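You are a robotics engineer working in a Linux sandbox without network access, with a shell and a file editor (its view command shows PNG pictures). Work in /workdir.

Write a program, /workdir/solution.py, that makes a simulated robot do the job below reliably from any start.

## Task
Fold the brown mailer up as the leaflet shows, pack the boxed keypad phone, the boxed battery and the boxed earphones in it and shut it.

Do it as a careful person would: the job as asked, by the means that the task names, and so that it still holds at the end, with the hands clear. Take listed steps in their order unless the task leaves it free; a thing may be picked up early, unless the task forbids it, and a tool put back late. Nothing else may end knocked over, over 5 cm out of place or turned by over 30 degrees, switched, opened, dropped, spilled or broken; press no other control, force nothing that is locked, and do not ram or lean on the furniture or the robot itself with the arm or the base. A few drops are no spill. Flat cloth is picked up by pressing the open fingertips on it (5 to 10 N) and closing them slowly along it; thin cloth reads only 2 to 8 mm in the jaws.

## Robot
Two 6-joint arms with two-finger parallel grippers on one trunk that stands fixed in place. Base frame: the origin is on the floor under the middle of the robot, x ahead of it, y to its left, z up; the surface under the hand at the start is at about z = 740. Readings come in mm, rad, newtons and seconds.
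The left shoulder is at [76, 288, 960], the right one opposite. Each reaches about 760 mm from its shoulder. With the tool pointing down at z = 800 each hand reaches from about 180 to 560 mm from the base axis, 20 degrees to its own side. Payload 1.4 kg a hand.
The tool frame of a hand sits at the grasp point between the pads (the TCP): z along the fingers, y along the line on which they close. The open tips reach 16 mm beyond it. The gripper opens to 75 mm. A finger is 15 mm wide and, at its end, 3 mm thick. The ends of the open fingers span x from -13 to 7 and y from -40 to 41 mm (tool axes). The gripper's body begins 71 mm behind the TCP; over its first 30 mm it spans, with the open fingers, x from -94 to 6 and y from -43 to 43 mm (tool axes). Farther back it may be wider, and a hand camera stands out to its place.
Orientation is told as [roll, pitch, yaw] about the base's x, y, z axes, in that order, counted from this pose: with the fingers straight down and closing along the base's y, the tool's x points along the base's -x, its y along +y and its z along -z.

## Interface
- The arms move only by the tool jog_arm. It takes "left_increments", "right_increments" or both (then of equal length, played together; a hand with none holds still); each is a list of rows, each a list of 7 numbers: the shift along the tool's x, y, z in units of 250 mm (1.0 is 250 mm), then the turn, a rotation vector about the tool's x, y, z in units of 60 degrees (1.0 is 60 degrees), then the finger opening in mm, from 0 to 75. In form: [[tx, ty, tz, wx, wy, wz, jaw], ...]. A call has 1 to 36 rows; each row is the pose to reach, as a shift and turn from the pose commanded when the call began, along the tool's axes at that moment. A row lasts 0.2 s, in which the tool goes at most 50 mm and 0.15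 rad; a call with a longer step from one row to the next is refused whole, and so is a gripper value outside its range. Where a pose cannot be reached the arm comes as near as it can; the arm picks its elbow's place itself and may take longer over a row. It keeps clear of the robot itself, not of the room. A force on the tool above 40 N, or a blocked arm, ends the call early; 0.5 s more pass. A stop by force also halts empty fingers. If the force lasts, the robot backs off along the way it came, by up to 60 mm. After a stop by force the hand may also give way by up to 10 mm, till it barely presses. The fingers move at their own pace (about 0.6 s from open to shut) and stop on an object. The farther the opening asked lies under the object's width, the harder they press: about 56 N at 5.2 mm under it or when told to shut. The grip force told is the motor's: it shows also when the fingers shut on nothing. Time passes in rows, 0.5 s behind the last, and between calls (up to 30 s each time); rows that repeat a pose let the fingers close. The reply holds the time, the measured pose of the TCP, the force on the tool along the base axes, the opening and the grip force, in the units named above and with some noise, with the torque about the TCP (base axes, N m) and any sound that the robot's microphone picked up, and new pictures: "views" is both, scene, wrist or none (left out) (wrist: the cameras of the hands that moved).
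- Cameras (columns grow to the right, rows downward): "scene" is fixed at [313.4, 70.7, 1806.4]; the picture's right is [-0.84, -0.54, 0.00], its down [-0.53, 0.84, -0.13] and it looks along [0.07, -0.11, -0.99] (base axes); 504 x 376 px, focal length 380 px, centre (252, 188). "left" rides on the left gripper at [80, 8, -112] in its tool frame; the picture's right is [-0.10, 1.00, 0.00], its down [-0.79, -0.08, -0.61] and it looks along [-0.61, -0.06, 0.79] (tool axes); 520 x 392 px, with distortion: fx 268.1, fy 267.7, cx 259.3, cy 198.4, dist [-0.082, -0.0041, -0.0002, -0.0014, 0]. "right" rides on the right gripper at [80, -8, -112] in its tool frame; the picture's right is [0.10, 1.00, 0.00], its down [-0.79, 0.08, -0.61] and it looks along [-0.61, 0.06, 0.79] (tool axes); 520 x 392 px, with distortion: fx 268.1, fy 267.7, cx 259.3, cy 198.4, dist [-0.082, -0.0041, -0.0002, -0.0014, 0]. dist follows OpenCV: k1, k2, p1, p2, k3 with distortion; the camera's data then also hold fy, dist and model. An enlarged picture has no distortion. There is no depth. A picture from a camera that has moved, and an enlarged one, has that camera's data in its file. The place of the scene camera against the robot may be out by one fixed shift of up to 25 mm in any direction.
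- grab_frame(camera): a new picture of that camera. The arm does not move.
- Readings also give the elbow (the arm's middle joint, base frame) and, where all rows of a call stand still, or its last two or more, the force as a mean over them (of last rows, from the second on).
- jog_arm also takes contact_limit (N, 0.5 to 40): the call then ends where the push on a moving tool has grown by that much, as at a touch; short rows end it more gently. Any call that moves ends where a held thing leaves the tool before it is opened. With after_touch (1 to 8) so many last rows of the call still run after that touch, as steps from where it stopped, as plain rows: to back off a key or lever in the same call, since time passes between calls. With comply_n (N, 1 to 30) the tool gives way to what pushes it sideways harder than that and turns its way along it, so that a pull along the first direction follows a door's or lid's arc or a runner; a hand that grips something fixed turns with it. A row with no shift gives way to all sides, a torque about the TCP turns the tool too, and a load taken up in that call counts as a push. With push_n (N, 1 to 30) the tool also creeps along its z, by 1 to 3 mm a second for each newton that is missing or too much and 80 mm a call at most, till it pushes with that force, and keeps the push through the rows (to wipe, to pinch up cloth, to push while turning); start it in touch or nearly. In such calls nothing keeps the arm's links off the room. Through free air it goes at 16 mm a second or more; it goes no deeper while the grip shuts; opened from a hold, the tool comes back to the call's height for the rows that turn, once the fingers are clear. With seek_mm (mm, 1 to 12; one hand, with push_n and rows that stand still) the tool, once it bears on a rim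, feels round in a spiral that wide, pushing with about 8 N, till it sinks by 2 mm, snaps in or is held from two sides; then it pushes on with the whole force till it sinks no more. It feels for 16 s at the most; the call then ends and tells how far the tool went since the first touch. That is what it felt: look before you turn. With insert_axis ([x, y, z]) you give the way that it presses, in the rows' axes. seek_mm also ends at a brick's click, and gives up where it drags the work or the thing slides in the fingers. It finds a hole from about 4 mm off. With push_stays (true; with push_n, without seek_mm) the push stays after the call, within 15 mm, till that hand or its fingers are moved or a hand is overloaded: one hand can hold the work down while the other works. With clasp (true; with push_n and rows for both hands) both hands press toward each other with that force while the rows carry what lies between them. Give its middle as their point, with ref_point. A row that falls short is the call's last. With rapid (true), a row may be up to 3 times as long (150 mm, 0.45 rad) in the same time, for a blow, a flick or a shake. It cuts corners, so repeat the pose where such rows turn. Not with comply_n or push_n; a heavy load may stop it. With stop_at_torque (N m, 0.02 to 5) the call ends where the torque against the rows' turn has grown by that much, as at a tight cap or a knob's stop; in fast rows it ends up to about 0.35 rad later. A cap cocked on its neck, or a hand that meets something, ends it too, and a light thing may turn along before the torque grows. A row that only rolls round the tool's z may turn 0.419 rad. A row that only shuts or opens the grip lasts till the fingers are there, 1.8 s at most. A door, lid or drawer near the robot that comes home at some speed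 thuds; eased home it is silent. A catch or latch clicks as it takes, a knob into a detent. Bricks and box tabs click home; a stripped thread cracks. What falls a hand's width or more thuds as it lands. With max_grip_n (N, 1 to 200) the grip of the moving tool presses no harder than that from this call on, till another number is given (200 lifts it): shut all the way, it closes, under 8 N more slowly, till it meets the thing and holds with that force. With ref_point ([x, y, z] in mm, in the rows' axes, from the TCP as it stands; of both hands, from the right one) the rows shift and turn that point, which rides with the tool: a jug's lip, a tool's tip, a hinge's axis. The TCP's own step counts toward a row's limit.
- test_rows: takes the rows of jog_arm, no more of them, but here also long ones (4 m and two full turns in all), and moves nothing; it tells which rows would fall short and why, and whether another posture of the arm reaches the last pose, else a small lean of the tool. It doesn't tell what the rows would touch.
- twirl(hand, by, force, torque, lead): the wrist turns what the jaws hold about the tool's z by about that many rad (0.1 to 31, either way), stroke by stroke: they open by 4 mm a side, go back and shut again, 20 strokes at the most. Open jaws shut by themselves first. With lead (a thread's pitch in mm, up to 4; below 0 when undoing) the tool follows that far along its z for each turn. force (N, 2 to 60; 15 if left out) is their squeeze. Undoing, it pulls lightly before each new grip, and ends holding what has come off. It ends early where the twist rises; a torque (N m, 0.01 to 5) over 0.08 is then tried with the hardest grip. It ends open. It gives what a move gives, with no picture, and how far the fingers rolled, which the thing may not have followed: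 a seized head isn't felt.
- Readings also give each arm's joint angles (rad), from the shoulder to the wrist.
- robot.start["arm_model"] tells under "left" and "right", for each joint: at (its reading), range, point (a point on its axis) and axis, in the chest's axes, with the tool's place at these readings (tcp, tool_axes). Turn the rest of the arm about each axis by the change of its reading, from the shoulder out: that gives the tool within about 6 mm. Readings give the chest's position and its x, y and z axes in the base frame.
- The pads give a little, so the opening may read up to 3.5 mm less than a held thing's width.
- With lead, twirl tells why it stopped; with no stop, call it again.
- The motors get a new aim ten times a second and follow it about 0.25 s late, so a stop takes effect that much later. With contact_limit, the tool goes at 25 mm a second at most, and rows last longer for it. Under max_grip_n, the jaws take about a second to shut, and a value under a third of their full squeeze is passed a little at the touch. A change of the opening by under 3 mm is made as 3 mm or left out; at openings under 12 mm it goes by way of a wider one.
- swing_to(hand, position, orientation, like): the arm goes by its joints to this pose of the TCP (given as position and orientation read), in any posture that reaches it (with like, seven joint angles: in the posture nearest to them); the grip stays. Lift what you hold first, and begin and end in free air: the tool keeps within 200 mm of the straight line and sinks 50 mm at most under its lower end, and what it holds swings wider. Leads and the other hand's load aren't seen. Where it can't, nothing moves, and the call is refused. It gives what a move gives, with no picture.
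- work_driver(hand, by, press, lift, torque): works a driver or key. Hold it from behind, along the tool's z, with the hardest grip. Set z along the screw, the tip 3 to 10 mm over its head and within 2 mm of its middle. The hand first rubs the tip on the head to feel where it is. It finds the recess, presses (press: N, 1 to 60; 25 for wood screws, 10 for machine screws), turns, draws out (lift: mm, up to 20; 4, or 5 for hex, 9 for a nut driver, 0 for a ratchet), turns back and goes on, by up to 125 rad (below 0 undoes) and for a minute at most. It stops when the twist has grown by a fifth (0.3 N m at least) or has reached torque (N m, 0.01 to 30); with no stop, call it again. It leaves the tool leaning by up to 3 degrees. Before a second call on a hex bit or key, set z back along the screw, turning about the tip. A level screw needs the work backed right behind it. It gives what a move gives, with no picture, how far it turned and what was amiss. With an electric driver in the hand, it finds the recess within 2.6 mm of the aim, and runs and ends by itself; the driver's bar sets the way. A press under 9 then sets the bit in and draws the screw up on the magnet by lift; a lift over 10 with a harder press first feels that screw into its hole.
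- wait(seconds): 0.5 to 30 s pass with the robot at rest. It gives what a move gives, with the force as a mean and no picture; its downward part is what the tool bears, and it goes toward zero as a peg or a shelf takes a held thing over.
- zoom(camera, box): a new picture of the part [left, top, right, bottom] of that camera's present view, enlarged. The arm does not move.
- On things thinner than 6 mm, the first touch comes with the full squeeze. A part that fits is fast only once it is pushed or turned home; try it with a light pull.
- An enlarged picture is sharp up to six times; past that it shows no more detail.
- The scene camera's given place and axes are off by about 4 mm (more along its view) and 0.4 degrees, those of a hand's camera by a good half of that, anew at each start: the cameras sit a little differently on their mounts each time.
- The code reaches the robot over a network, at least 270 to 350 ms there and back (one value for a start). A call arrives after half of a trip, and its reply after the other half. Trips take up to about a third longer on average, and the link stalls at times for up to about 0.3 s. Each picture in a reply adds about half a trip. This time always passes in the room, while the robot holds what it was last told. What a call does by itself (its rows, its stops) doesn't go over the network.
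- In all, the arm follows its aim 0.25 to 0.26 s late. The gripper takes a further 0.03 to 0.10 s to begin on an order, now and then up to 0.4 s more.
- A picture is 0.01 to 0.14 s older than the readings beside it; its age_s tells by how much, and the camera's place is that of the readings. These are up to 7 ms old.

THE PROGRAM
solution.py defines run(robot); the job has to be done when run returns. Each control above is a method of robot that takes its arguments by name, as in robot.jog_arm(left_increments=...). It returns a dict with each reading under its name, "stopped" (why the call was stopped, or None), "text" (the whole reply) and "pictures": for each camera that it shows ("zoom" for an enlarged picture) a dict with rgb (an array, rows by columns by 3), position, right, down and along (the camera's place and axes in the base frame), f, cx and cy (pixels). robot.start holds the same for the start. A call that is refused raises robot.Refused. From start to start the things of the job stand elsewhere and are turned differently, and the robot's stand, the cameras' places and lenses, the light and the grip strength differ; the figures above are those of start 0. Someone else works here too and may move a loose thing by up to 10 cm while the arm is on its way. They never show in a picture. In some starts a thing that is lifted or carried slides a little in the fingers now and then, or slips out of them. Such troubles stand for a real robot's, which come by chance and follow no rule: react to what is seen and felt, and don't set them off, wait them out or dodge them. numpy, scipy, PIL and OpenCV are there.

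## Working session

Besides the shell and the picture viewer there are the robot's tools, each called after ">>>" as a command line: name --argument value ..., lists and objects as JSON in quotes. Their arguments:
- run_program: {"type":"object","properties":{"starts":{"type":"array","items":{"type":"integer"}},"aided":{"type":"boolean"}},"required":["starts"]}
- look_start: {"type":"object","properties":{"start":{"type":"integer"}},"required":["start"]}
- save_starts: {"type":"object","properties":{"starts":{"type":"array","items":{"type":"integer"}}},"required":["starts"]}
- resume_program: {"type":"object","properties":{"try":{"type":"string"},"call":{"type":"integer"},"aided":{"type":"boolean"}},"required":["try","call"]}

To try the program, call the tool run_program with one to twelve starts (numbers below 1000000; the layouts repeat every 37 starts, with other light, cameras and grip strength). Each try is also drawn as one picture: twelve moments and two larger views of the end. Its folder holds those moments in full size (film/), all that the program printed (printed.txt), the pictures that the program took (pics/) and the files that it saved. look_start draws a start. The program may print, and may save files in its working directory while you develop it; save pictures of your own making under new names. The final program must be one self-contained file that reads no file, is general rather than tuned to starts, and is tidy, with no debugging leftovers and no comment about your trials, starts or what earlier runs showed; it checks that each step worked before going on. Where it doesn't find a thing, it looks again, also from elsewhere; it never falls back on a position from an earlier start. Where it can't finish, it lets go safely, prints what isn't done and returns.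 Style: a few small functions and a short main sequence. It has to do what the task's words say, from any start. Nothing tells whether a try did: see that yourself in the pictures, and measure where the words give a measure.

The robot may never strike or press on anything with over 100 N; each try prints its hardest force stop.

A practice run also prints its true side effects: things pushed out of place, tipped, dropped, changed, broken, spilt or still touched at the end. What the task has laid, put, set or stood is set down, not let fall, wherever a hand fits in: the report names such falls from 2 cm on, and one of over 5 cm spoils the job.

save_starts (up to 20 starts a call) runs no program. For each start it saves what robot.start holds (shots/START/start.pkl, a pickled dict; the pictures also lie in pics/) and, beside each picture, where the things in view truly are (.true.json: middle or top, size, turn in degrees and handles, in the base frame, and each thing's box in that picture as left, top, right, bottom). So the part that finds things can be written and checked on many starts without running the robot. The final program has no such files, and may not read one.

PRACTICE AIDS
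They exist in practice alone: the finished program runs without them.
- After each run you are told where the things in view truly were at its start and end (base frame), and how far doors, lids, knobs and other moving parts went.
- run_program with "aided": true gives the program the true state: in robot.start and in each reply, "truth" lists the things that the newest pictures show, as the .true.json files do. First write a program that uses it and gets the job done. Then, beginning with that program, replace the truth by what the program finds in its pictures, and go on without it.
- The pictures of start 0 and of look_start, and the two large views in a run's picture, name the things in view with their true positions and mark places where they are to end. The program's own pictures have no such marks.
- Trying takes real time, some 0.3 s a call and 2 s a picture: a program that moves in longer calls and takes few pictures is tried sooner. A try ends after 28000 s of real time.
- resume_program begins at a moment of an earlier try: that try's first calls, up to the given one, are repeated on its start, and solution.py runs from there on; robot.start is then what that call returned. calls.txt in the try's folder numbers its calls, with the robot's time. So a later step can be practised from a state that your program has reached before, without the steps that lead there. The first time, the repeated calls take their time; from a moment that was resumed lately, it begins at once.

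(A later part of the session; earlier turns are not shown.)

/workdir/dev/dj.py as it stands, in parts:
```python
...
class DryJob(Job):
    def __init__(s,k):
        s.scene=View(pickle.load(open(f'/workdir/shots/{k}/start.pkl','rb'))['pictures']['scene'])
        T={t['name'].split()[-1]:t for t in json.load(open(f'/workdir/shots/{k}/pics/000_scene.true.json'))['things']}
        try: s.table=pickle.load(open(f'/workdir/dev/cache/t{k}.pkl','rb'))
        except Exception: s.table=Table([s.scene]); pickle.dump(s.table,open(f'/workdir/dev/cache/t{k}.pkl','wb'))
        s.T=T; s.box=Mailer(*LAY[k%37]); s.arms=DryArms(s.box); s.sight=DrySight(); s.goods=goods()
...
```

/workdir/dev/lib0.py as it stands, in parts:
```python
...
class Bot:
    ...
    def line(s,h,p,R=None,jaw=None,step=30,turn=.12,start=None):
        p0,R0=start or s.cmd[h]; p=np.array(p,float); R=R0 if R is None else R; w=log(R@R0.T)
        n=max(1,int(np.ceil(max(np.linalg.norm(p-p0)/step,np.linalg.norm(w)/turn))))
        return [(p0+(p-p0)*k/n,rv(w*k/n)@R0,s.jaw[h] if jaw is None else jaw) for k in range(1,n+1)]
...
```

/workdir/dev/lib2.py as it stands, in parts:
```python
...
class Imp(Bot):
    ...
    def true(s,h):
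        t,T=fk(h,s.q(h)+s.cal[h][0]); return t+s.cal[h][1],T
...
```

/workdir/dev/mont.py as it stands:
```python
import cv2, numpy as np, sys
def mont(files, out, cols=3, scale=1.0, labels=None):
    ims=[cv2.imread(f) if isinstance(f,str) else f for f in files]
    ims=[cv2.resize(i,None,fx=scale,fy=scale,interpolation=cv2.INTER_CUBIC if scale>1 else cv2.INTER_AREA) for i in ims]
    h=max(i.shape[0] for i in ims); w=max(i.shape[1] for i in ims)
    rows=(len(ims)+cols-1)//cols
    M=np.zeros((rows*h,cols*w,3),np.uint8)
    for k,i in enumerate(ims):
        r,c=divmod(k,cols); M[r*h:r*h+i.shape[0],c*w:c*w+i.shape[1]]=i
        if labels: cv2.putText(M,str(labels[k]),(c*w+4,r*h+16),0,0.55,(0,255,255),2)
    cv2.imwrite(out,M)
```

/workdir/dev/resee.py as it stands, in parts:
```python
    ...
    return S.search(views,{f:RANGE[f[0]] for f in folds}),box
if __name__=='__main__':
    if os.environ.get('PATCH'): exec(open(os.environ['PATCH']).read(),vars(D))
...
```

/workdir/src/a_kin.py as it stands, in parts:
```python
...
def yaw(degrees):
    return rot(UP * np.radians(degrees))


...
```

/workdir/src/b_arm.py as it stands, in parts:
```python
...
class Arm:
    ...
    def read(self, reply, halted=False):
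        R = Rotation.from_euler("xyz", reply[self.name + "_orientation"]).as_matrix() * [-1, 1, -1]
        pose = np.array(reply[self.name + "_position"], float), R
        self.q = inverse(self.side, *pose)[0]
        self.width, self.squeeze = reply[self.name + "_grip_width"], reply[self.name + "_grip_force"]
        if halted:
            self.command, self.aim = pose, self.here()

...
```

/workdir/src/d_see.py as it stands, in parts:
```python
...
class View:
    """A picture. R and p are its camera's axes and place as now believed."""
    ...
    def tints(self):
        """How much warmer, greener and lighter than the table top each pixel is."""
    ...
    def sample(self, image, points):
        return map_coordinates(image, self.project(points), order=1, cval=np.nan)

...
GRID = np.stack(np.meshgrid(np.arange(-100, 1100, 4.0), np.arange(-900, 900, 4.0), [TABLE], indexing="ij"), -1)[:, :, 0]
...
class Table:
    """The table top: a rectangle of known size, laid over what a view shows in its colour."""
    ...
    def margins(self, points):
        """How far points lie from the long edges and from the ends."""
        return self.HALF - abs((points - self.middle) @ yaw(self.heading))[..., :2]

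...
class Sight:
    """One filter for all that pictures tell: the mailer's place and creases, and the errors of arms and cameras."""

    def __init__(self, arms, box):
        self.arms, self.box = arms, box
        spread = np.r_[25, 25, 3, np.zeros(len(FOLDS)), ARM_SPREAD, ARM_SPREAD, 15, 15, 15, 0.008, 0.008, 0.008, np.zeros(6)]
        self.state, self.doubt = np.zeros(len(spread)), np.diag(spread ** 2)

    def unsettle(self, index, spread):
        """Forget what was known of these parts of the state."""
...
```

```bash
cd /workdir; cat runs/067_start41/notes.txt; python - <<'E'
import pickle,glob,json
for f in sorted(glob.glob('/workdir/runs/067_start41/p*.pkl')):
    r=pickle.load(open(f,'rb'))
    for t in r['truth']:
        if 'leaflet' in t['name']: print(t)
import os
for k in sorted(map(int,os.listdir('shots'))):
    for cam in ('scene','left','right'):
        T=json.load(open(f'/workdir/shots/{k}/pics/000_{cam}.true.json'))['things']
        t=[t for t in T if 'leaflet' in t['name']]
        if t and k<37: print(k,{a:t[0][a] for a in ('centre','size','yaw','tilt','foot_top_z')}); break
E
```

```text
640 250 170 True (639 250 912) (1.0 0.0 -0.8) [-5.1, 0.7, -0.5] False
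640 250 150 True (640 250 893) (1.4 0.1 -1.0) [0.3, -0.6, 0.5] False
640 250 130 True (640 250 873) (1.5 0.1 -1.1) [0.6, 0.2, 1.2] False
640 250 110 True (640 250 853) (1.5 0.1 -1.0) [-0.3, -0.5, 0.0] False
640 250 90 True (640 250 832) (1.6 0.2 -1.1) [-0.2, 0.1, -0.1] False
640 250 70 True (645 250 824) (2.7 0.3 -2.7) [-1.1, 0.0, 2.2] False
640 250 50 True (653 249 818) (2.8 0.4 -4.3) [-3.6, -0.7, 5.1] False
640 250 30 True (658 249 807) (3.8 0.5 -5.8) [-1.2, 0.8, 4.1] False
680 150 170 True (679 152 915) (0.9 -0.0 -0.6) [-0.9, -0.5, 0.4] False
680 150 150 True (679 151 894) (0.9 -0.0 -0.7) [-0.8, 1.3, 0.5] False
680 150 130 True (680 151 873) (1.0 -0.1 -0.4) [0.1, 0.3, 0.5] False
680 150 110 True (680 151 855) (1.2 -0.0 -0.7) [1.1, -1.2, 0.0] False
680 150 90 True (681 150 835) (1.3 -0.1 -0.7) [0.0, -0.1, 0.2] False
680 150 70 True (684 149 828) (2.8 0.1 -2.5) [-2.0, 0.4, 2.6] False
680 150 50 True (693 148 824) (2.8 0.1 -3.9) [-2.2, -0.1, 3.8] False
680 150 30 True (698 146 813) (3.1 0.1 -5.3) [-3.5, 1.0, 5.4] False
{'name': 'mailer leaflet', 'centre': [723.0, 140.0, 873.0], 'size': [420.0, 193.0, 265.0], 'yaw': -82.0, 'tilt': 0, 'foot_top_z': [740.0, 1005.0]}
{'name': 'mailer leaflet', 'centre': [745.0, 141.0, 873.0], 'size': [420.0, 193.0, 265.0], 'yaw': -83.0, 'tilt': 0, 'foot_top_z': [740.0, 1005.0]}
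```

View /workdir/runs/067_start41/film.png

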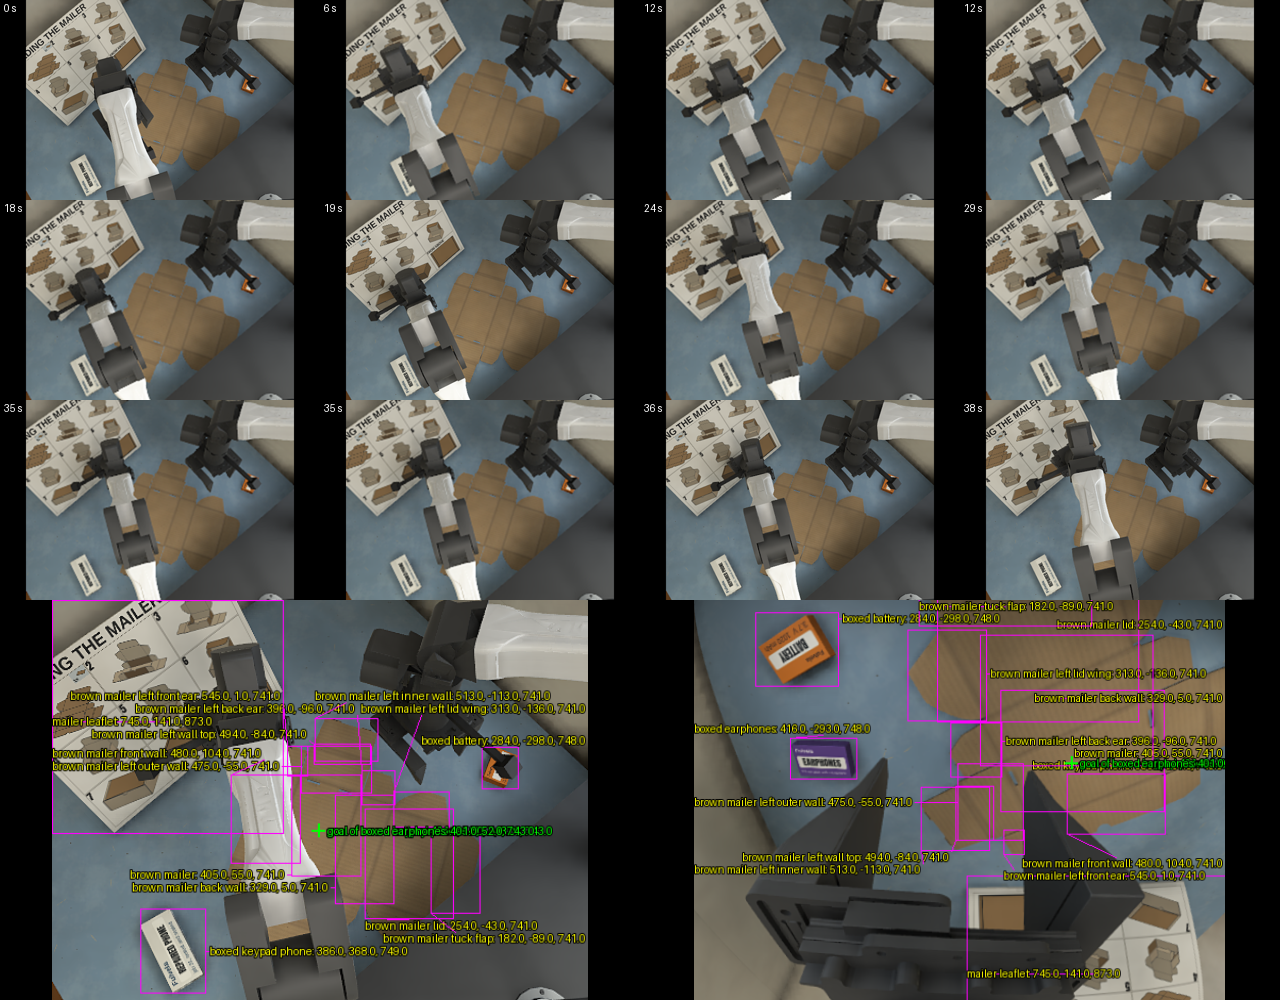

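```bash
cd /workdir; cat > dev/leaf.py <<'E'
import pickle,glob,sys
for d in sorted(sum([glob.glob('/workdir/runs/%s_*'%a) for a in sys.argv[1:]],[])):
    try: L=pickle.load(open(d+'/log.pkl','rb'))
    except: continue
    out=[];last=None
    for r in L:
        for t in r.get('truth') or []:
            if 'leaflet' in t['name']:
                v=(round(t['centre'][0]),round(t['centre'][1]),round(t['yaw']))
                if last is None or max(abs(a-b) for a,b in zip(v,last))>1: out.append('%d:%s'%(r['n'],v)); last=v
    k=int(d.split('start')[1]); print(d.split('/')[-1],'L',k%37,*out)
E
python dev/leaf.py 063 064 066
```

```text
063_start0 L 0
063_start12 L 12
063_start9 L 9
064_start37 L 0
064_start38 L 1
064_start39 L 2
064_start42 L 5
064_start45 L 8
064_start46 L 9
064_start49 L 12
064_start54 L 17
064_start56 L 19
064_start57 L 20
064_start68 L 31
064_start71 L 34 4:(724, 68, -86)
066_start40 L 3
066_start41 L 4
066_start43 L 6
066_start44 L 7
066_start47 L 10
066_start48 L 11
066_start51 L 14 23:(828, -99, -105)
066_start55 L 18
066_start58 L 21
066_start59 L 22 30:(779, -99, -93)
066_start70 L 33 23:(842, 7, -91)
066_start93 L 19
```

```bash
cd /workdir; ls runs/064_start71/film; python - <<'E'
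import cv2,numpy as np,glob
rows=[]
for r in ('064_start71','066_start41','066_start43'):
    F=sorted(glob.glob(f'runs/{r}/film/*'))
    F=[f for f in F if 'end' not in f][:12]
    a=[cv2.imread(F[i]) for i in (0,2,-1)]
    a=[cv2.resize(x,(504,376)) for x in a]
    rows.append(np.hstack(a))
cv2.imwrite('dev/a.png',np.vstack(rows))
E
```

```text
00_0s.png
01_38s.png
02_96s.png
03_140s.png
04_205s.png
05_291s.png
06_452s.png
07_623s.png
08_767s.png
09_897s.png
10_1107s.png
11_1283s.png
```

View /workdir/dev/a.png

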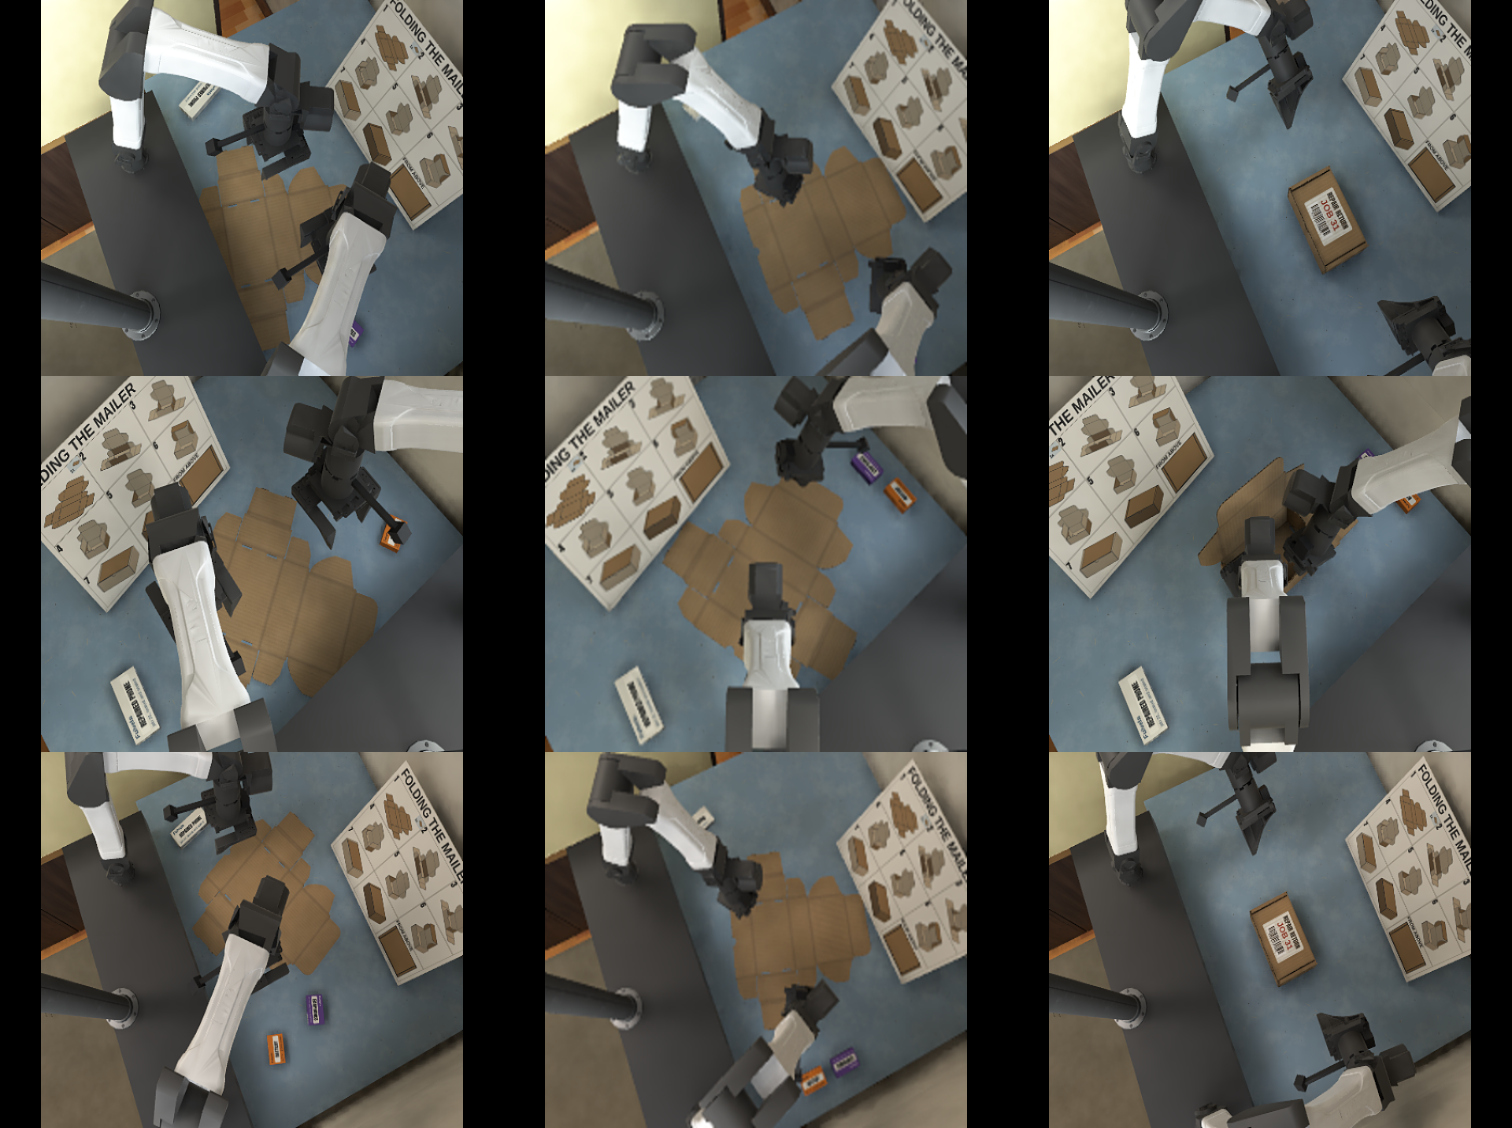

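```bash
cd /workdir; cat > dev/leaf2.py <<'E'
import sys,glob,pickle,json,os
sys.path.insert(0,'/workdir/dev')
for _f in sorted(glob.glob('/workdir/src/[a-d]*.py')): exec(compile(open(_f).read(),_f,'exec'))
from mont import mont
def leaflet(view,table):
    warm,green,light=(view.sample(t,GRID[::2,::2]) for t in view.tints())
    paper=np.float32(np.nan_to_num((warm>0.12)&(warm<0.55)&(light+2*warm>0.45)&(light>-0.1)))
    paper*=table.margins(GRID[::2,::2]).min(-1)>0
    around=np.stack(np.meshgrid(*[np.arange(-32,33)*8.0]*2,[0],indexing="ij"),-1)[:,:,0]
    best=(-np.inf,)
    for h in range(table.heading-30,table.heading+31,2):
        x,y,_=np.moveaxis(around@yaw(h),-1,0)
        inner=(abs(y)<210)&(x>0)&(x<100); outer=(abs(y)<240)&(x>-40)&(x<60)&~inner&(x<=0)|(abs(y)<250)&(abs(y)>225)&(x<60)&(x>0)
        k=np.float32(inner/inner.sum()-1.0*outer/outer.sum())
        s=cv2.filter2D(paper,-1,k,borderType=cv2.BORDER_CONSTANT)
        s[abs(table.margins(GRID[::2,::2])[...,0]-250)>150]=-9
        s[((GRID[::2,::2]-table.middle)@yaw(table.heading))[...,0]<0]=-9
        i,j=np.unravel_index(s.argmax(),s.shape); best=max(best,(s[i,j],h,2*i,2*j))
    return best[0],best[1],GRID[best[2:]]
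if __name__=='__main__':
    ims=[];R={}
    for k in sorted(map(int,os.listdir('shots'))):
        v=View(pickle.load(open(f'shots/{k}/start.pkl','rb'))['pictures']['scene']); t=Table(v)
        s,h,p=leaflet(v,t); loc=(p-t.middle)@yaw(t.heading)
        R[k]=(h,p)
        print(k,'L',k%37,'%.2f'%s,'h',h,p[:2],'| table h',t.heading,t.middle[:2],'rel',loc[:2].round(),h-t.heading)
        if k<37:
            im=np.uint8(np.nan_to_num(np.stack([v.sample(v.rgb[...,c],GRID[50:,75:375]) for c in (2,1,0)],-1)).clip(0,255)).copy()
            e=[(p+yaw(h)@[0,y,0]-GRID[50,75])/4 for y in(-210,210)]
            cv2.line(im,(int(e[0][1]),int(e[0][0])),(int(e[1][1]),int(e[1][0])),(0,0,255),1); im=im[::-1,::-1].copy(); cv2.putText(im,str(k),(5,20),0,.6,(0,255,255),2); ims.append(cv2.resize(im,None,fx=.7,fy=.7))
    pickle.dump(R,open('/tmp/leaf.pkl','wb')); mont(ims,'dev/a.png',8)
E
python dev/leaf2.py
```

```text
0 L 0 0.62 h -1 [852. -68.] | table h -1 [620. -44.] rel [232. -20.] 0
1 L 1 0.62 h -1 [804. 164.] | table h -1 [572.  68.] rel [230. 100.] 0
2 L 2 0.62 h -18 [684.  36.] | table h -2 [564.  68.] rel [121. -28.] -16
3 L 3 0.73 h 6 [788. -28.] | table h 0 [556.  44.] rel [232. -72.] 6
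4 L 4 0.64 h 10 [684. 164.] | table h 0 [532.  52.] rel [152. 112.] 10
5 L 5 0.59 h -9 [684. -68.] | table h -1 [564.  20.] rel [122. -86.] -8
6 L 6 0.62 h 2 [692. -76.] | table h 0 [532.  44.] rel [ 160. -120.] 2
7 L 7 0.62 h -5 [764. 124.] | table h 1 [620.  68.] rel [145.  53.] -6
8 L 8 0.63 h -6 [812.  84.] | table h 0 [676.  12.] rel [136.  72.] -6
9 L 9 0.60 h -5 [796. -44.] | table h 1 [580.   4.] rel [215. -52.] -6
10 L 10 0.61 h 5 [764. -84.] | table h -1 [620.  12.] rel [146. -93.] 6
11 L 11 0.59 h 1 [836.  36.] | table h 1 [612.  60.] rel [224. -28.] 0
12 L 12 0.67 h 5 [ 812. -116.] | table h -1 [572.  52.] rel [ 243. -164.] 6
13 L 13 0.61 h 1 [732.  52.] | table h 1 [572.  28.] rel [160.  21.] 0
14 L 14 0.62 h -15 [ 796. -180.] | table h -1 [660. -12.] rel [ 139. -166.] -14
15 L 15 0.60 h 4 [ 796. -116.] | table h 0 [572. -12.] rel [ 224. -104.] 4
16 L 16 0.62 h -5 [ 756. -108.] | table h -1 [580.  12.] rel [ 178. -117.] -4
17 L 17 0.62 h 3 [ 724. -140.] | table h -1 [564. -44.] rel [162. -93.] 4
18 L 18 0.63 h 5 [812. -36.] | table h -1 [676.   4.] rel [137. -38.] 6
19 L 19 0.62 h -4 [940. 100.] | table h 0 [724.  -4.] rel [216. 104.] -4
20 L 20 0.60 h 2 [ 820. -132.] | table h -2 [572.  60.] rel [ 255. -183.] 4
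21 L 21 0.62 h 9 [828. -28.] | table h -1 [612.  52.] rel [217. -76.] 10
22 L 22 0.64 h -1 [ 676. -108.] | table h 1 [556. -44.] rel [119. -66.] -2
23 L 23 0.53 h -40 [ 660. -460.] | table h -44 [ 540. -396.] rel [131.  37.] 4
24 L 24 0.65 h -13 [724. -60.] | table h -1 [564.  60.] rel [ 162. -117.] -12
25 L 25 0.52 h -49 [ 716. -524.] | table h -45 [ 596. -412.] rel [164.   6.] -4
26 L 26 0.62 h -7 [820. -20.] | table h 1 [668.   4.] rel [152. -27.] -8
27 L 27 0.57 h -55 [ 716. -540.] | table h -45 [ 548. -412.] rel [209.  28.] -10
28 L 28 0.61 h 1 [820. 124.] | table h -1 [580.  68.] rel [239.  60.] 2
29 L 29 0.67 h 0 [ 812. -236.] | table h 0 [572.  20.] rel [ 240. -256.] 0
30 L 30 0.62 h 1 [828. 100.] | table h 1 [668. -28.] rel [162. 125.] 0
31 L 31 0.61 h 5 [812.  76.] | table h 1 [668.  28.] rel [145.  45.] 4
32 L 32 0.64 h -1 [876. 132.] | table h -1 [620.  52.] rel [255.  84.] 0
33 L 33 0.63 h -5 [812.  84.] | table h 1 [604.  68.] rel [208.  12.] -6
34 L 34 0.66 h 5 [716.  12.] | table h 1 [532.  52.] rel [183. -43.] 4
35 L 35 0.62 h 0 [764.  76.] | table h 0 [572.   4.] rel [192.  72.] 0
36 L 36 0.62 h -5 [860. 132.] | table h 1 [620.  68.] rel [241.  60.] -6
37 L 0 0.64 h -1 [860. -68.] | table h -1 [620. -36.] rel [241. -28.] 0
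38 L 1 0.63 h 0 [708. 108.] | table h 0 [556.  52.] rel [152.  56.] 0
39 L 2 0.61 h -17 [676.  -4.] | table h -1 [564.  36.] rel [113. -38.] -16
42 L 5 0.62 h -13 [748. -36.] | table h -1 [564.  20.] rel [185. -53.] -12
45 L 8 0.63 h -5 [820.  68.] | table h 1 [676.   4.] rel [145.  61.] -6
46 L 9 0.58 h -7 [804. -44.] | table h -1 [580.  12.] rel [225. -52.] -6
49 L 12 0.62 h -3 [772. 116.] | table h 1 [556.  84.] rel [217.  28.] -4
54 L 17 0.59 h 3 [ 716. -132.] | table h -3 [556. -28.] rel [165. -95.] 6
56 L 19 0.61 h -2 [868. 100.] | table h 0 [724.  20.] rel [144.  80.] -2
57 L 20 0.64 h -1 [852. -60.] | table h -1 [596.  52.] rel [ 258. -108.] 0
63 L 26 0.64 h -8 [780.  92.] | table h 0 [676.  20.] rel [104.  72.] -8
68 L 31 0.62 h 5 [812.  76.] | table h 1 [668.  20.] rel [145.  53.] 4
71 L 34 0.63 h -2 [716. 116.] | table h 0 [540.  52.] rel [176.  64.] -2
100 L 26 0.62 h -11 [860. 156.] | table h 1 [676.  12.] rel [186. 141.] -12
1000 L 1 0.64 h 0 [724. 116.] | table h 4 [564.  52.] rel [164.  53.] -4
54321 L 5 0.58 h -9 [684. -20.] | table h -1 [572.  28.] rel [113. -46.] -8
777777 L 0 0.60 h -7 [852. -20.] | table h -1 [612. -44.] rel [240.  28.] -6
```

View /workdir/dev/a.png

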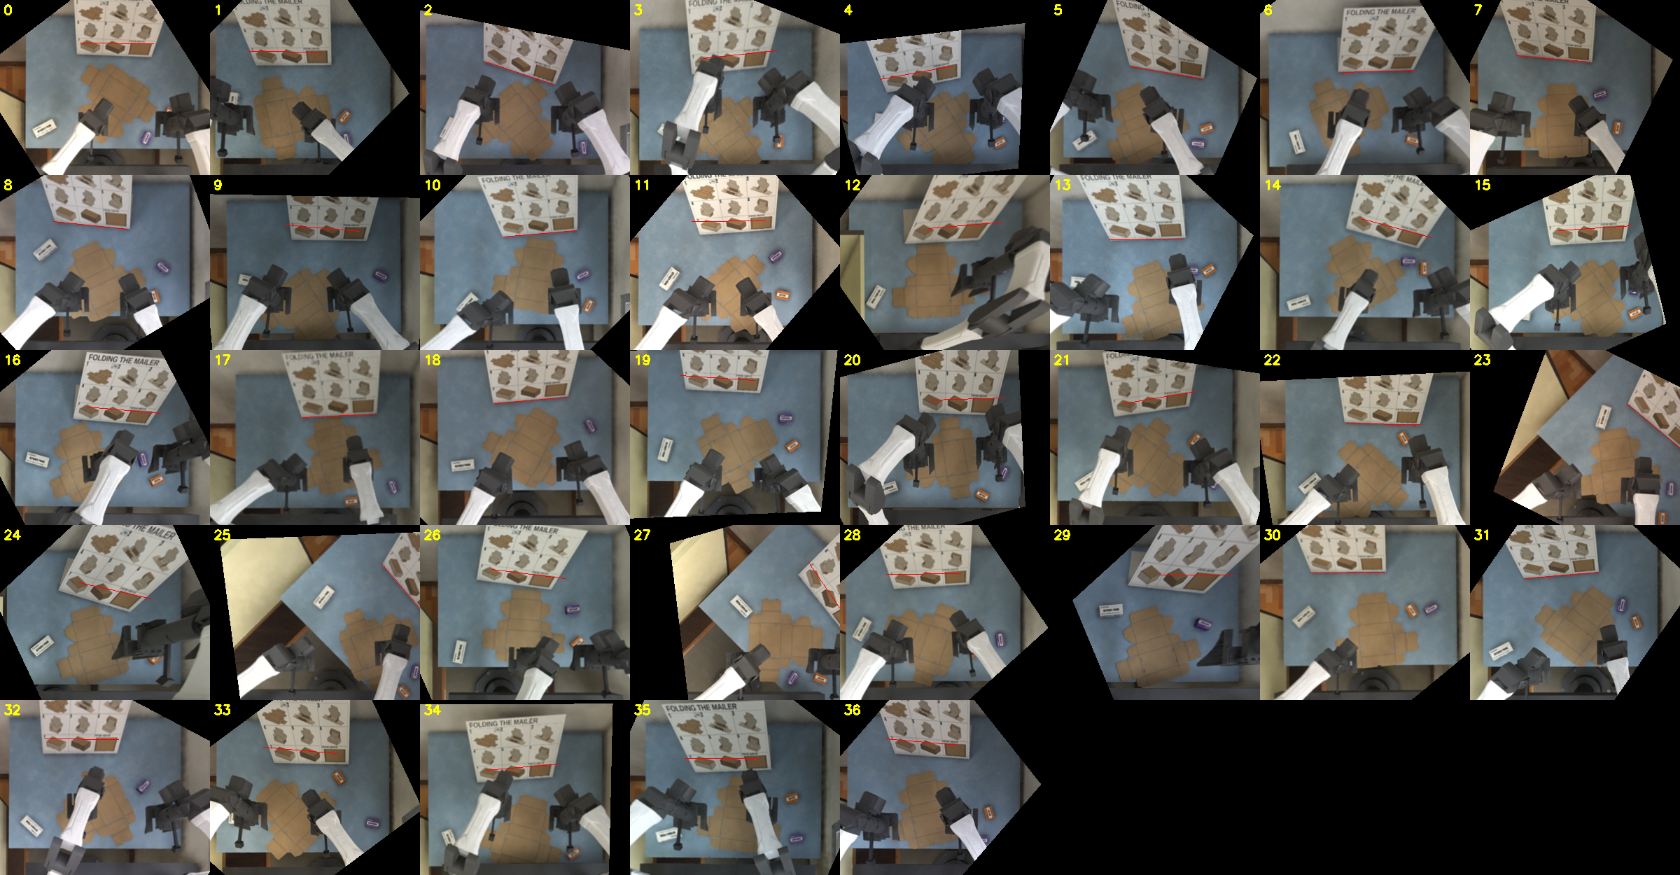

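```bash
cd /workdir; python - <<'E'
import re
s=open('dev/leaf2.py').read()
a=s.index('def leaflet'); b=s.index("if __name__")
s=s[:a]+'''def leaflet(view,table):
    warm,green,light=(view.sample(t,GRID[::2,::2]) for t in view.tints())
    bare=np.float32((warm<0.13)&(light>-0.7))
    paper=np.float32((warm>0.13)&(warm<0.55)&(light+2*warm>0.45)&(light>-0.1))
    around=np.stack(np.meshgrid(*[np.arange(-32,33)*8.0]*2,[0],indexing="ij"),-1)[:,:,0]
    best=(-np.inf,)
    loc=(GRID[::2,::2]-table.middle)@yaw(table.heading)
    for h in range(table.heading-30,table.heading+31,2):
        x,y,_=np.moveaxis(around@yaw(h),-1,0)
        inner=(abs(y)<210)&(x>0)&(x<40); outer=(abs(y)<240)&(x>-30)&(x<20)&~inner
        s=cv2.filter2D(paper-bare,-1,np.float32(inner/inner.sum()-outer/outer.sum()),borderType=cv2.BORDER_CONSTANT)
        s[(abs(loc[...,0]-130)>130)|(abs(loc[...,1])>290)]=-9
        i,j=np.unravel_index(s.argmax(),s.shape); best=max(best,(s[i,j],h,2*i,2*j))
    return best[0],best[1],GRID[best[2:]]
'''+s[b:]
open('dev/leaf2.py','w').write(s)
E
python dev/leaf2.py
```

```text
0 L 0 1.53 h -1 [780. -60.] | table h -1 [620. -44.] rel [160. -13.] 0
1 L 1 1.54 h 1 [724. 116.] | table h -1 [572.  68.] rel [151.  51.] 2
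2 L 2 1.49 h -18 [684.  44.] | table h -2 [564.  68.] rel [121. -20.] -16
3 L 3 0.85 h 6 [788. -28.] | table h 0 [556.  44.] rel [232. -72.] 6
4 L 4 1.00 h 10 [612. 116.] | table h 0 [532.  52.] rel [80. 64.] 10
5 L 5 1.59 h -11 [684. -68.] | table h -1 [564.  20.] rel [122. -86.] -10
6 L 6 1.64 h 0 [684. -60.] | table h 0 [532.  44.] rel [ 152. -104.] 0
7 L 7 1.52 h -7 [764. 132.] | table h 1 [620.  68.] rel [145.  61.] -8
8 L 8 1.63 h -6 [812.  84.] | table h 0 [676.  12.] rel [136.  72.] -6
9 L 9 1.60 h -1 [724. -84.] | table h 1 [580.   4.] rel [142. -90.] -2
10 L 10 1.50 h 5 [764. -92.] | table h -1 [620.  12.] rel [ 146. -101.] 6
11 L 11 1.51 h 3 [772. -20.] | table h 1 [612.  60.] rel [159. -83.] 2
12 L 12 1.37 h 1 [716.  12.] | table h -1 [572.  52.] rel [145. -37.] 2
13 L 13 1.62 h 1 [732.  36.] | table h 1 [572.  28.] rel [160.   5.] 0
14 L 14 1.61 h -15 [ 732. -108.] | table h -1 [660. -12.] rel [ 74. -95.] -14
15 L 15 1.63 h 4 [708. -76.] | table h 0 [572. -12.] rel [136. -64.] 4
16 L 16 1.53 h -5 [684. -36.] | table h -1 [580.  12.] rel [105. -46.] -4
17 L 17 1.36 h 1 [ 716. -132.] | table h -1 [564. -44.] rel [154. -85.] 2
18 L 18 1.62 h 5 [812. -36.] | table h -1 [676.   4.] rel [137. -38.] 6
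19 L 19 1.63 h -4 [860.  68.] | table h 0 [724.  -4.] rel [136.  72.] -4
20 L 20 1.23 h -4 [732. -52.] | table h -2 [572.  60.] rel [ 164. -106.] -2
21 L 21 1.56 h 9 [748.   4.] | table h -1 [612.  52.] rel [137. -46.] 10
22 L 22 1.62 h -1 [ 676. -108.] | table h 1 [556. -44.] rel [119. -66.] -2
23 L 23 1.48 h -40 [ 652. -468.] | table h -44 [ 540. -396.] rel [131.  26.] 4
24 L 24 1.66 h -17 [660.  60.] | table h -1 [564.  60.] rel [96.  2.] -16
25 L 25 1.40 h -49 [ 708. -524.] | table h -45 [ 596. -412.] rel [158.   0.] -4
26 L 26 1.39 h -7 [756.  68.] | table h 1 [668.   4.] rel [89. 62.] -8
27 L 27 1.49 h -51 [ 652. -492.] | table h -45 [ 548. -412.] rel [130.  17.] -6
28 L 28 1.55 h 1 [740.  84.] | table h -1 [580.  68.] rel [160.  19.] 2
29 L 29 1.64 h -6 [724. -84.] | table h 0 [572.  20.] rel [ 152. -104.] -6
30 L 30 1.59 h 1 [828.  92.] | table h 1 [668. -28.] rel [162. 117.] 0
31 L 31 1.56 h 5 [812.  76.] | table h 1 [668.  28.] rel [145.  45.] 4
32 L 32 1.64 h -1 [788. 140.] | table h -1 [620.  52.] rel [166.  91.] 0
33 L 33 1.65 h -1 [732.  20.] | table h 1 [604.  68.] rel [127. -50.] -2
34 L 34 1.09 h 1 [636.  68.] | table h 1 [532.  52.] rel [104.  14.] 0
35 L 35 1.39 h 0 [684.  20.] | table h 0 [572.   4.] rel [112.  16.] 0
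36 L 36 1.56 h -5 [772.  68.] | table h 1 [620.  68.] rel [152.  -3.] -6
37 L 0 1.70 h -1 [780. -52.] | table h -1 [620. -36.] rel [160. -13.] 0
38 L 1 1.76 h 0 [708. 108.] | table h 0 [556.  52.] rel [152.  56.] 0
39 L 2 1.46 h -17 [676.   4.] | table h -1 [564.  36.] rel [113. -30.] -16
42 L 5 1.45 h -11 [668. -76.] | table h -1 [564.  20.] rel [106. -94.] -10
45 L 8 1.62 h -5 [820.  60.] | table h 1 [676.   4.] rel [145.  53.] -6
46 L 9 1.58 h -1 [724. -84.] | table h -1 [580.  12.] rel [146. -93.] 0
49 L 12 1.32 h 3 [700.  52.] | table h 1 [556.  84.] rel [143. -35.] 2
54 L 17 1.29 h 3 [ 716. -124.] | table h -3 [556. -28.] rel [165. -87.] 6
56 L 19 1.59 h -4 [868.  92.] | table h 0 [724.  20.] rel [144.  72.] -4
57 L 20 1.56 h -1 [756. -76.] | table h -1 [596.  52.] rel [ 162. -125.] 0
63 L 26 1.41 h -8 [780. 100.] | table h 0 [676.  20.] rel [104.  80.] -8
68 L 31 1.62 h 5 [812.  68.] | table h 1 [668.  20.] rel [145.  45.] 4
71 L 34 1.05 h 4 [644.  52.] | table h 0 [540.  52.] rel [104.   0.] 4
100 L 26 1.40 h -7 [772.  84.] | table h 1 [676.  12.] rel [97. 70.] -8
1000 L 1 1.79 h 0 [724. 116.] | table h 4 [564.  52.] rel [164.  53.] -4
54321 L 5 1.36 h -11 [676. -60.] | table h -1 [572.  28.] rel [106. -86.] -10
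777777 L 0 1.58 h -3 [772. -60.] | table h -1 [612. -44.] rel [160. -13.] -2
```

View /workdir/dev/a.png

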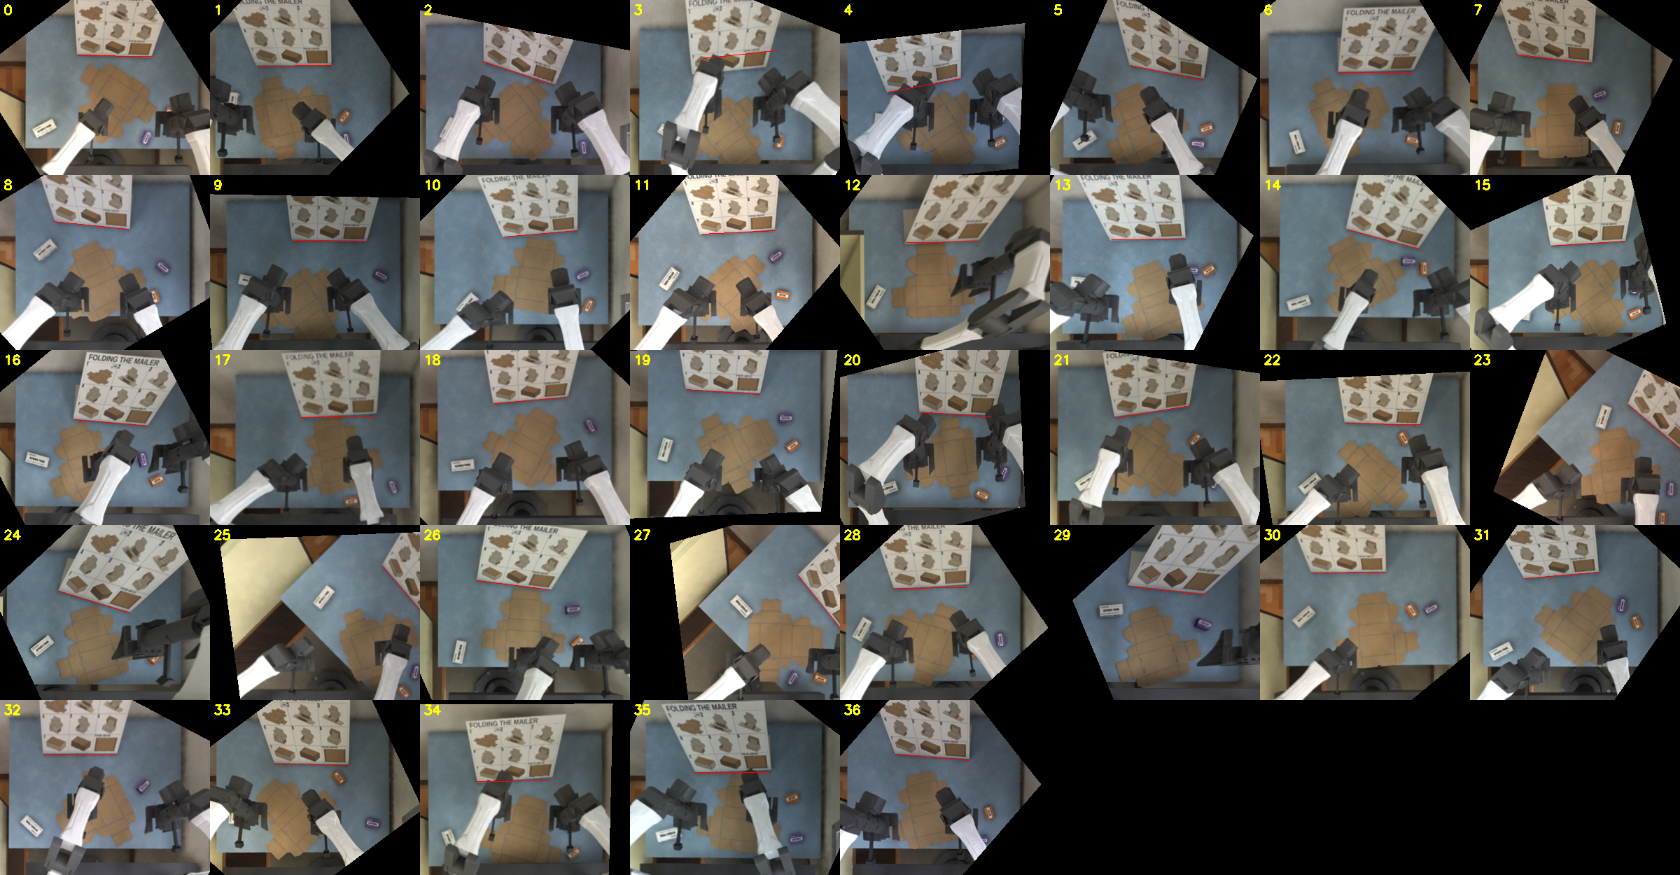

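```bash
cd /workdir; grep -n "" runs/066_start44/notes.txt | sed -n '/raising the/,$p' | head -50 | cut -c1-170; grep -h -A2 "see .* [bf]eL=[0-9.]*/[0-9.]*$" runs/06[46]*/notes.txt | grep -v "^--" | cut -c1-150 | awk 'NR<100' | grep -v " 3 l" | awk '{print $1,$2,$(NF-3),$(NF-2),$(NF-1),$NF}' | paste - - | head -40
```

```text
19:## 2 raising the back wall
20:52  see 503 (389.9 -0.1) 1.9 /(396 -1) 2 bac=-0.1/None
21:59  see 198 (391.6 0.1) 1.7 /(396 -2) 2 beL=7.9/8.9
22:66  see 203 (391.5 -0.5) 1.5 /(397 -2) 2 beL=31.1/32.5
23:70 3 l(109 94 8) F(0.4 -3.7 3.4) w75.1 g1 M(398 -2) h1 t0 beL=40.1 bac=6.4
24:84 pried l(83 90 45) F(-0.6 -0.2 0.8) w75.1 g0 M(399 -3) h0 t0 beL=92 bac=0
25:86  see 200 (393.7 -1.8) -0.2 /(399 -3) 0 bac=-0.0/0.0 beL=91.8/56.8
26:90 3 l(118 87 31) F(0.4 -3.3 -0.3) w75.1 g0 M(400 -3) h-1 t0 beL=102
27:108 pried l(86 90 46) F(-0.3 -0.2 0.5) w75.1 g0 M(401 -3) h-1 t0 beL=95.2
28:110  see 212 (395.1 -2.0) -0.8 /(401 -3) -1 bac=-0.0/0.0 beL=99.2/61.8
29:114 3 l(118 83 34) F(0.6 -2.5 -0.3) w74.5 g0  beL=110.4
30:131 pried l(83 90 44) F(-0.6 0.0 0.0) w74.5 g0  beL=97.5
31:133  see 210 (395.6 -1.7) -0.9 /(401 -3) -1 bac=0.1/0.0 beL=96.4/65.1
32:137 3 l(118 84 32) F(0.5 -2.6 0.3) w75.1 g0  beL=109.1
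33:155 pried l(84 90 45) F(-0.2 -0.5 0.5) w75.1 g0  beL=96.3
34:157  see 212 (396.0 -1.7) -1.2 /(402 -3) -1 bac=-0.1/0.0 beL=99.0/65.8
35:161 3 l(118 82 35) F(0.4 -2.1 0.6) w74.8 g0 M(402 -3) h-1 t0 beL=111.1
36:178 pried l(83 90 45) F(-0.4 -0.0 1.0) w74.8 g0 M(402 -2) h-1 t0 beL=98.1
37:180  see 212 (396.4 -1.6) -1.2 /(402 -2) -1 bac=-0.0/0.0 beL=98.0/65.9
38:182  see 505 (395.9 -0.9) -1.2 /(402 -2) -1 bac=-0.1/None
39:186 3 l(118 82 33) F(0.2 -1.9 -0.1) w75.1 g0  beL=110.7
40:204 pried l(86 91 44) F(-0.7 0.1 1.1) w75.1 g0  beL=96.3
41:206  see 210 (396.6 -1.5) -1.4 /(402 -2) -1 bac=0.1/0.0 beL=96.6/66.3
42:210 3 l(117 81 35) F(-0.5 -0.8 0.5) w74.8 g0  beL=114.7
43:230 pried l(85 90 45) F(-0.8 0.7 1.1) w74.8 g0 M(403 -2) h-1 t0 beL=97.6
44:232  see 212 (397.0 -1.5) -1.5 /(403 -2) -1 bac=0.0/0.0 beL=98.8/67.3
45:236 3 l(118 81 35) F(-0.1 -1.3 0.1) w74.8 g0  beL=112.4
46:253 pried l(86 89 46) F(-0.7 0.4 0.7) w74.8 g0  beL=97.1
47:255  see 211 (397.9 -1.4) -1.8 /(403 -2) -1 bac=-0.0/0.0 beL=97.0/67.4
48:259 3 l(116 81 34) F(-0.3 -1.0 0.5) w75.1 g0 M(403 -2) h-2 t0 beL=115
49:277 pried l(86 89 46) F(-0.5 -0.0 0.4) w74.8 g0 M(404 -2) h-2 t0 beL=97.1
50:279  see 210 (398.1 -1.2) -1.9 /(404 -2) -2 bac=0.1/0.0 beL=96.5/67.4
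51:283 3 l(116 84 29) F(-0.7 -1.3 2.0) w74.8 g0  beL=110.4
52:299 pried l(85 90 45) F(-0.6 -0.3 0.4) w75.1 g0 M(405 -2) h-2 t0 beL=95.4
53:301  see 211 (399.0 -1.6) -2.4 /(405 -2) -2 bac=0.1/0.0 beL=96.2/67.5
54:303  see 504 (398.7 -0.8) -2.3 /(405 -2) -2 bac=-0.1/None
55:307 3 l(117 83 33) F(0.1 -1.8 0.7) w75.1 g0  beL=110.6
56:323 pried l(83 90 45) F(-0.7 0.2 0.7) w75.1 g0  beL=96.1
57:325  see 209 (399.9 -1.3) -2.5 /(405 -2) -2 bac=0.1/0.0 beL=96.0/67.6
58:329 3 l(116 85 27) F(0.3 -2.2 1.5) w74.8 g0 M(406 -2) h-3 t0 beL=110.1
59:346 pried l(85 89 47) F(-0.1 0.0 0.7) w74.8 g0  beL=97.6
60:348  see 211 (400.4 -1.8) -3.0 /(406 -2) -3 bac=0.1/0.0 beL=96.6/67.6
61:352 3 l(116 88 27) F(0.7 -3.3 0.8) w74.8 g0 M(407 -3) h-4 t0 beL=103.1
62:369 pried l(84 90 47) F(0.0 -0.2 -0.0) w74.8 g0  beL=96.6
63:371  see 211 (401.7 -2.0) -3.9 /(407 -3) -4 bac=0.1/0.0 beL=97.0/67.6
64:375 3 l(115 82 32) F(0.2 -1.5 1.1) w74.8 g0 M(408 -3) h-4 t0 beL=114.2
65:394 pried l(84 89 47) F(-0.3 0.7 0.3) w74.8 g0  beL=97.8
66:396  see 208 (402.7 -2.2) -4.3 /(408 -3) -4 bac=0.1/0.0 beL=96.2/67.8
67:400 3 l(116 84 26) F(-0.4 -1.6 0.5) w75.1 g0 M(409 -3) h-4 t0 beL=114.1
68:417 pried l(84 90 46) F(-0.4 0.1 0.7) w75.1 g0  beL=97.3
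84 see /(393 -4) 6 beL=9.7/10.7	100 pried -5) h3 t0 bac=62.2
102 see -5) 4 bac=24.5/24.8 beL=14.6/16.0	109 55 wL=12.4 beL=16 bac=49.8 lid=3.1
112 75 wL=10.2 fro=1.2 bac=68.1 lid=5.4	166 see /(436 -7) -1 feL=15.1/16.3
202 pried h-3 t0 feL=41.7 fro=65.9	204 see -5) -3 fro=33.7/35.4 feL=20.2/21.3
252 peak fro=160 feR=-74.7 rL=0.9 beL=-12.2	255 see -4 fro=82.2/None feL=-2.0/-36.6 feR=-44.6/-41.2
54 see /(410 -7) 0 beL=9.7/11.0	68 pried 5.1) w75 beL=22.7 bac=67.4
70 see -8) -2 bac=28.3/28.2 beL=13.2/14.6	76 55 wL=9.2 beL=14.6 bac=50.9 lid=2.5
79 75 -0.3 -13.0) bac=68.4 lid=5.5	131 see /(457 -9) 1 feL=13.5/14.8
151 pried h-1 t0 feL=26.9 fro=76.1	153 see -8) -1 fro=38.3/38.3 feL=14.5/16.7
200 peak fro=158.9 feR=-70.8 rL=0.9 beL=-14.9	203 see -4 fro=93.0/None feL=-38.6/-37.0 feR=-34.5/-37.0
160 see /(396 -17) -3 beL=12.5/0.0	160 TROUBLE F(0.6 -2.8 -17.0) M(
170 see -2.9 /(396 -17) -3	196 see -17) -3 bac=2.6/0.0 beL=4.7/0.0
203 see /(397 -17) -3 beL=1.6/0.1	210 see /(397 -17) -3 beL=4.8/0.0
217 see /(397 -17) -3 beL=4.0/0.0	224 see /(397 -17) -3 beL=3.3/0.0
225 TROUBLE 0.1 0.6) M(397 -17)	235 found 385 (412.1 -21.6) -3.4
243 see /(397 -17) -3 beL=2.9/1.0	250 see /(397 -17) -3 beL=6.7/5.2
257 see /(398 -17) -3 beL=9.7/9.1	280 pried h-3 t0 beL=87.3 bac=0.5
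282 see -16) -3 bac=0.7/0.0 beL=60.0/50.9	305 pried h-3 t0 beL=85.1 bac=0.2
307 see -16) -3 bac=0.8/0.0 beL=60.0/50.9	327 pried h-3 t0 beL=84.5 bac=0.2
329 see -16) -3 bac=0.7/0.0 beL=60.0/50.9	350 pried h-4 t0 beL=82.9 bac=0.3
352 see -16) -4 bac=0.6/0.0 beL=60.0/50.9	371 pried 1.6) w75 beL=85.4 bac=0.3
373 see -16) -4 bac=0.6/0.0 beL=60.0/50.9	375 see /(400 -16) -4 bac=-0.1/None
378 see /(400 -10) -1 bac=-0.2/None	400 see -10) -1 bac=0.5/0.0 beL=54.0/50.9
420 pried 1.2) w75 beL=83.8 bac=0.2	422 see -10) -1 bac=0.5/0.0 beL=54.0/51.0
442 pried 0.8) w75 beL=83.9 bac=0.2	444 see -10) -1 bac=0.5/0.0 beL=54.0/51.0
464 pried h-2 t0 beL=83.8 bac=0.2	466 see -10) -2 bac=0.5/0.0 beL=54.0/51.0
485 pried 0.4) w75 beL=84.1 bac=0.2	487 see -10) -2 bac=0.6/0.0 beL=54.0/51.0
489 see /(403 -10) -2 bac=-0.1/None	511 see -10) -2 bac=0.4/0.0 beL=54.0/51.0
533 pried 1.3) w74 beL=83.7 bac=0.2	535 see -10) -2 bac=0.4/0.0 beL=54.0/51.0
555 pried F(-0.3 0.1 1.2) w75	557 see -9) -2 bac=0.4/0.0 beL=54.0/52.7
577 pried h-3 t0 beL=82.3 bac=0.2	579 see -9) -3 bac=0.4/0.0 beL=54.0/52.7
600 pried 1.5) w74 beL=83.7 bac=0.1	602 see -9) -3 bac=0.4/0.0 beL=54.0/52.8
604 see /(405 -9) -3 bac=-0.1/None	627 see -9) -3 bac=0.3/0.0 beL=48.0/52.8
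646 pried 1.3) w75 beL=82.6 bac=0.3	648 see -9) -3 bac=0.3/0.0 beL=54.0/52.8
669 pried 1.3) w75 beL=84.7 bac=0.2	671 see -9) -3 bac=0.2/0.0 beL=54.0/54.0
691 pried 0.8) w75 beL=84.7 bac=0.3	693 see -9) -3 bac=0.2/0.0 beL=54.0/54.1
713 pried 0.4 0.9) w75 beL=83.5	715 see -9) -4 bac=0.2/0.0 beL=54.0/55.9
717 see /(407 -9) -4 bac=-0.0/None	FAILED raising raising the back wall
```

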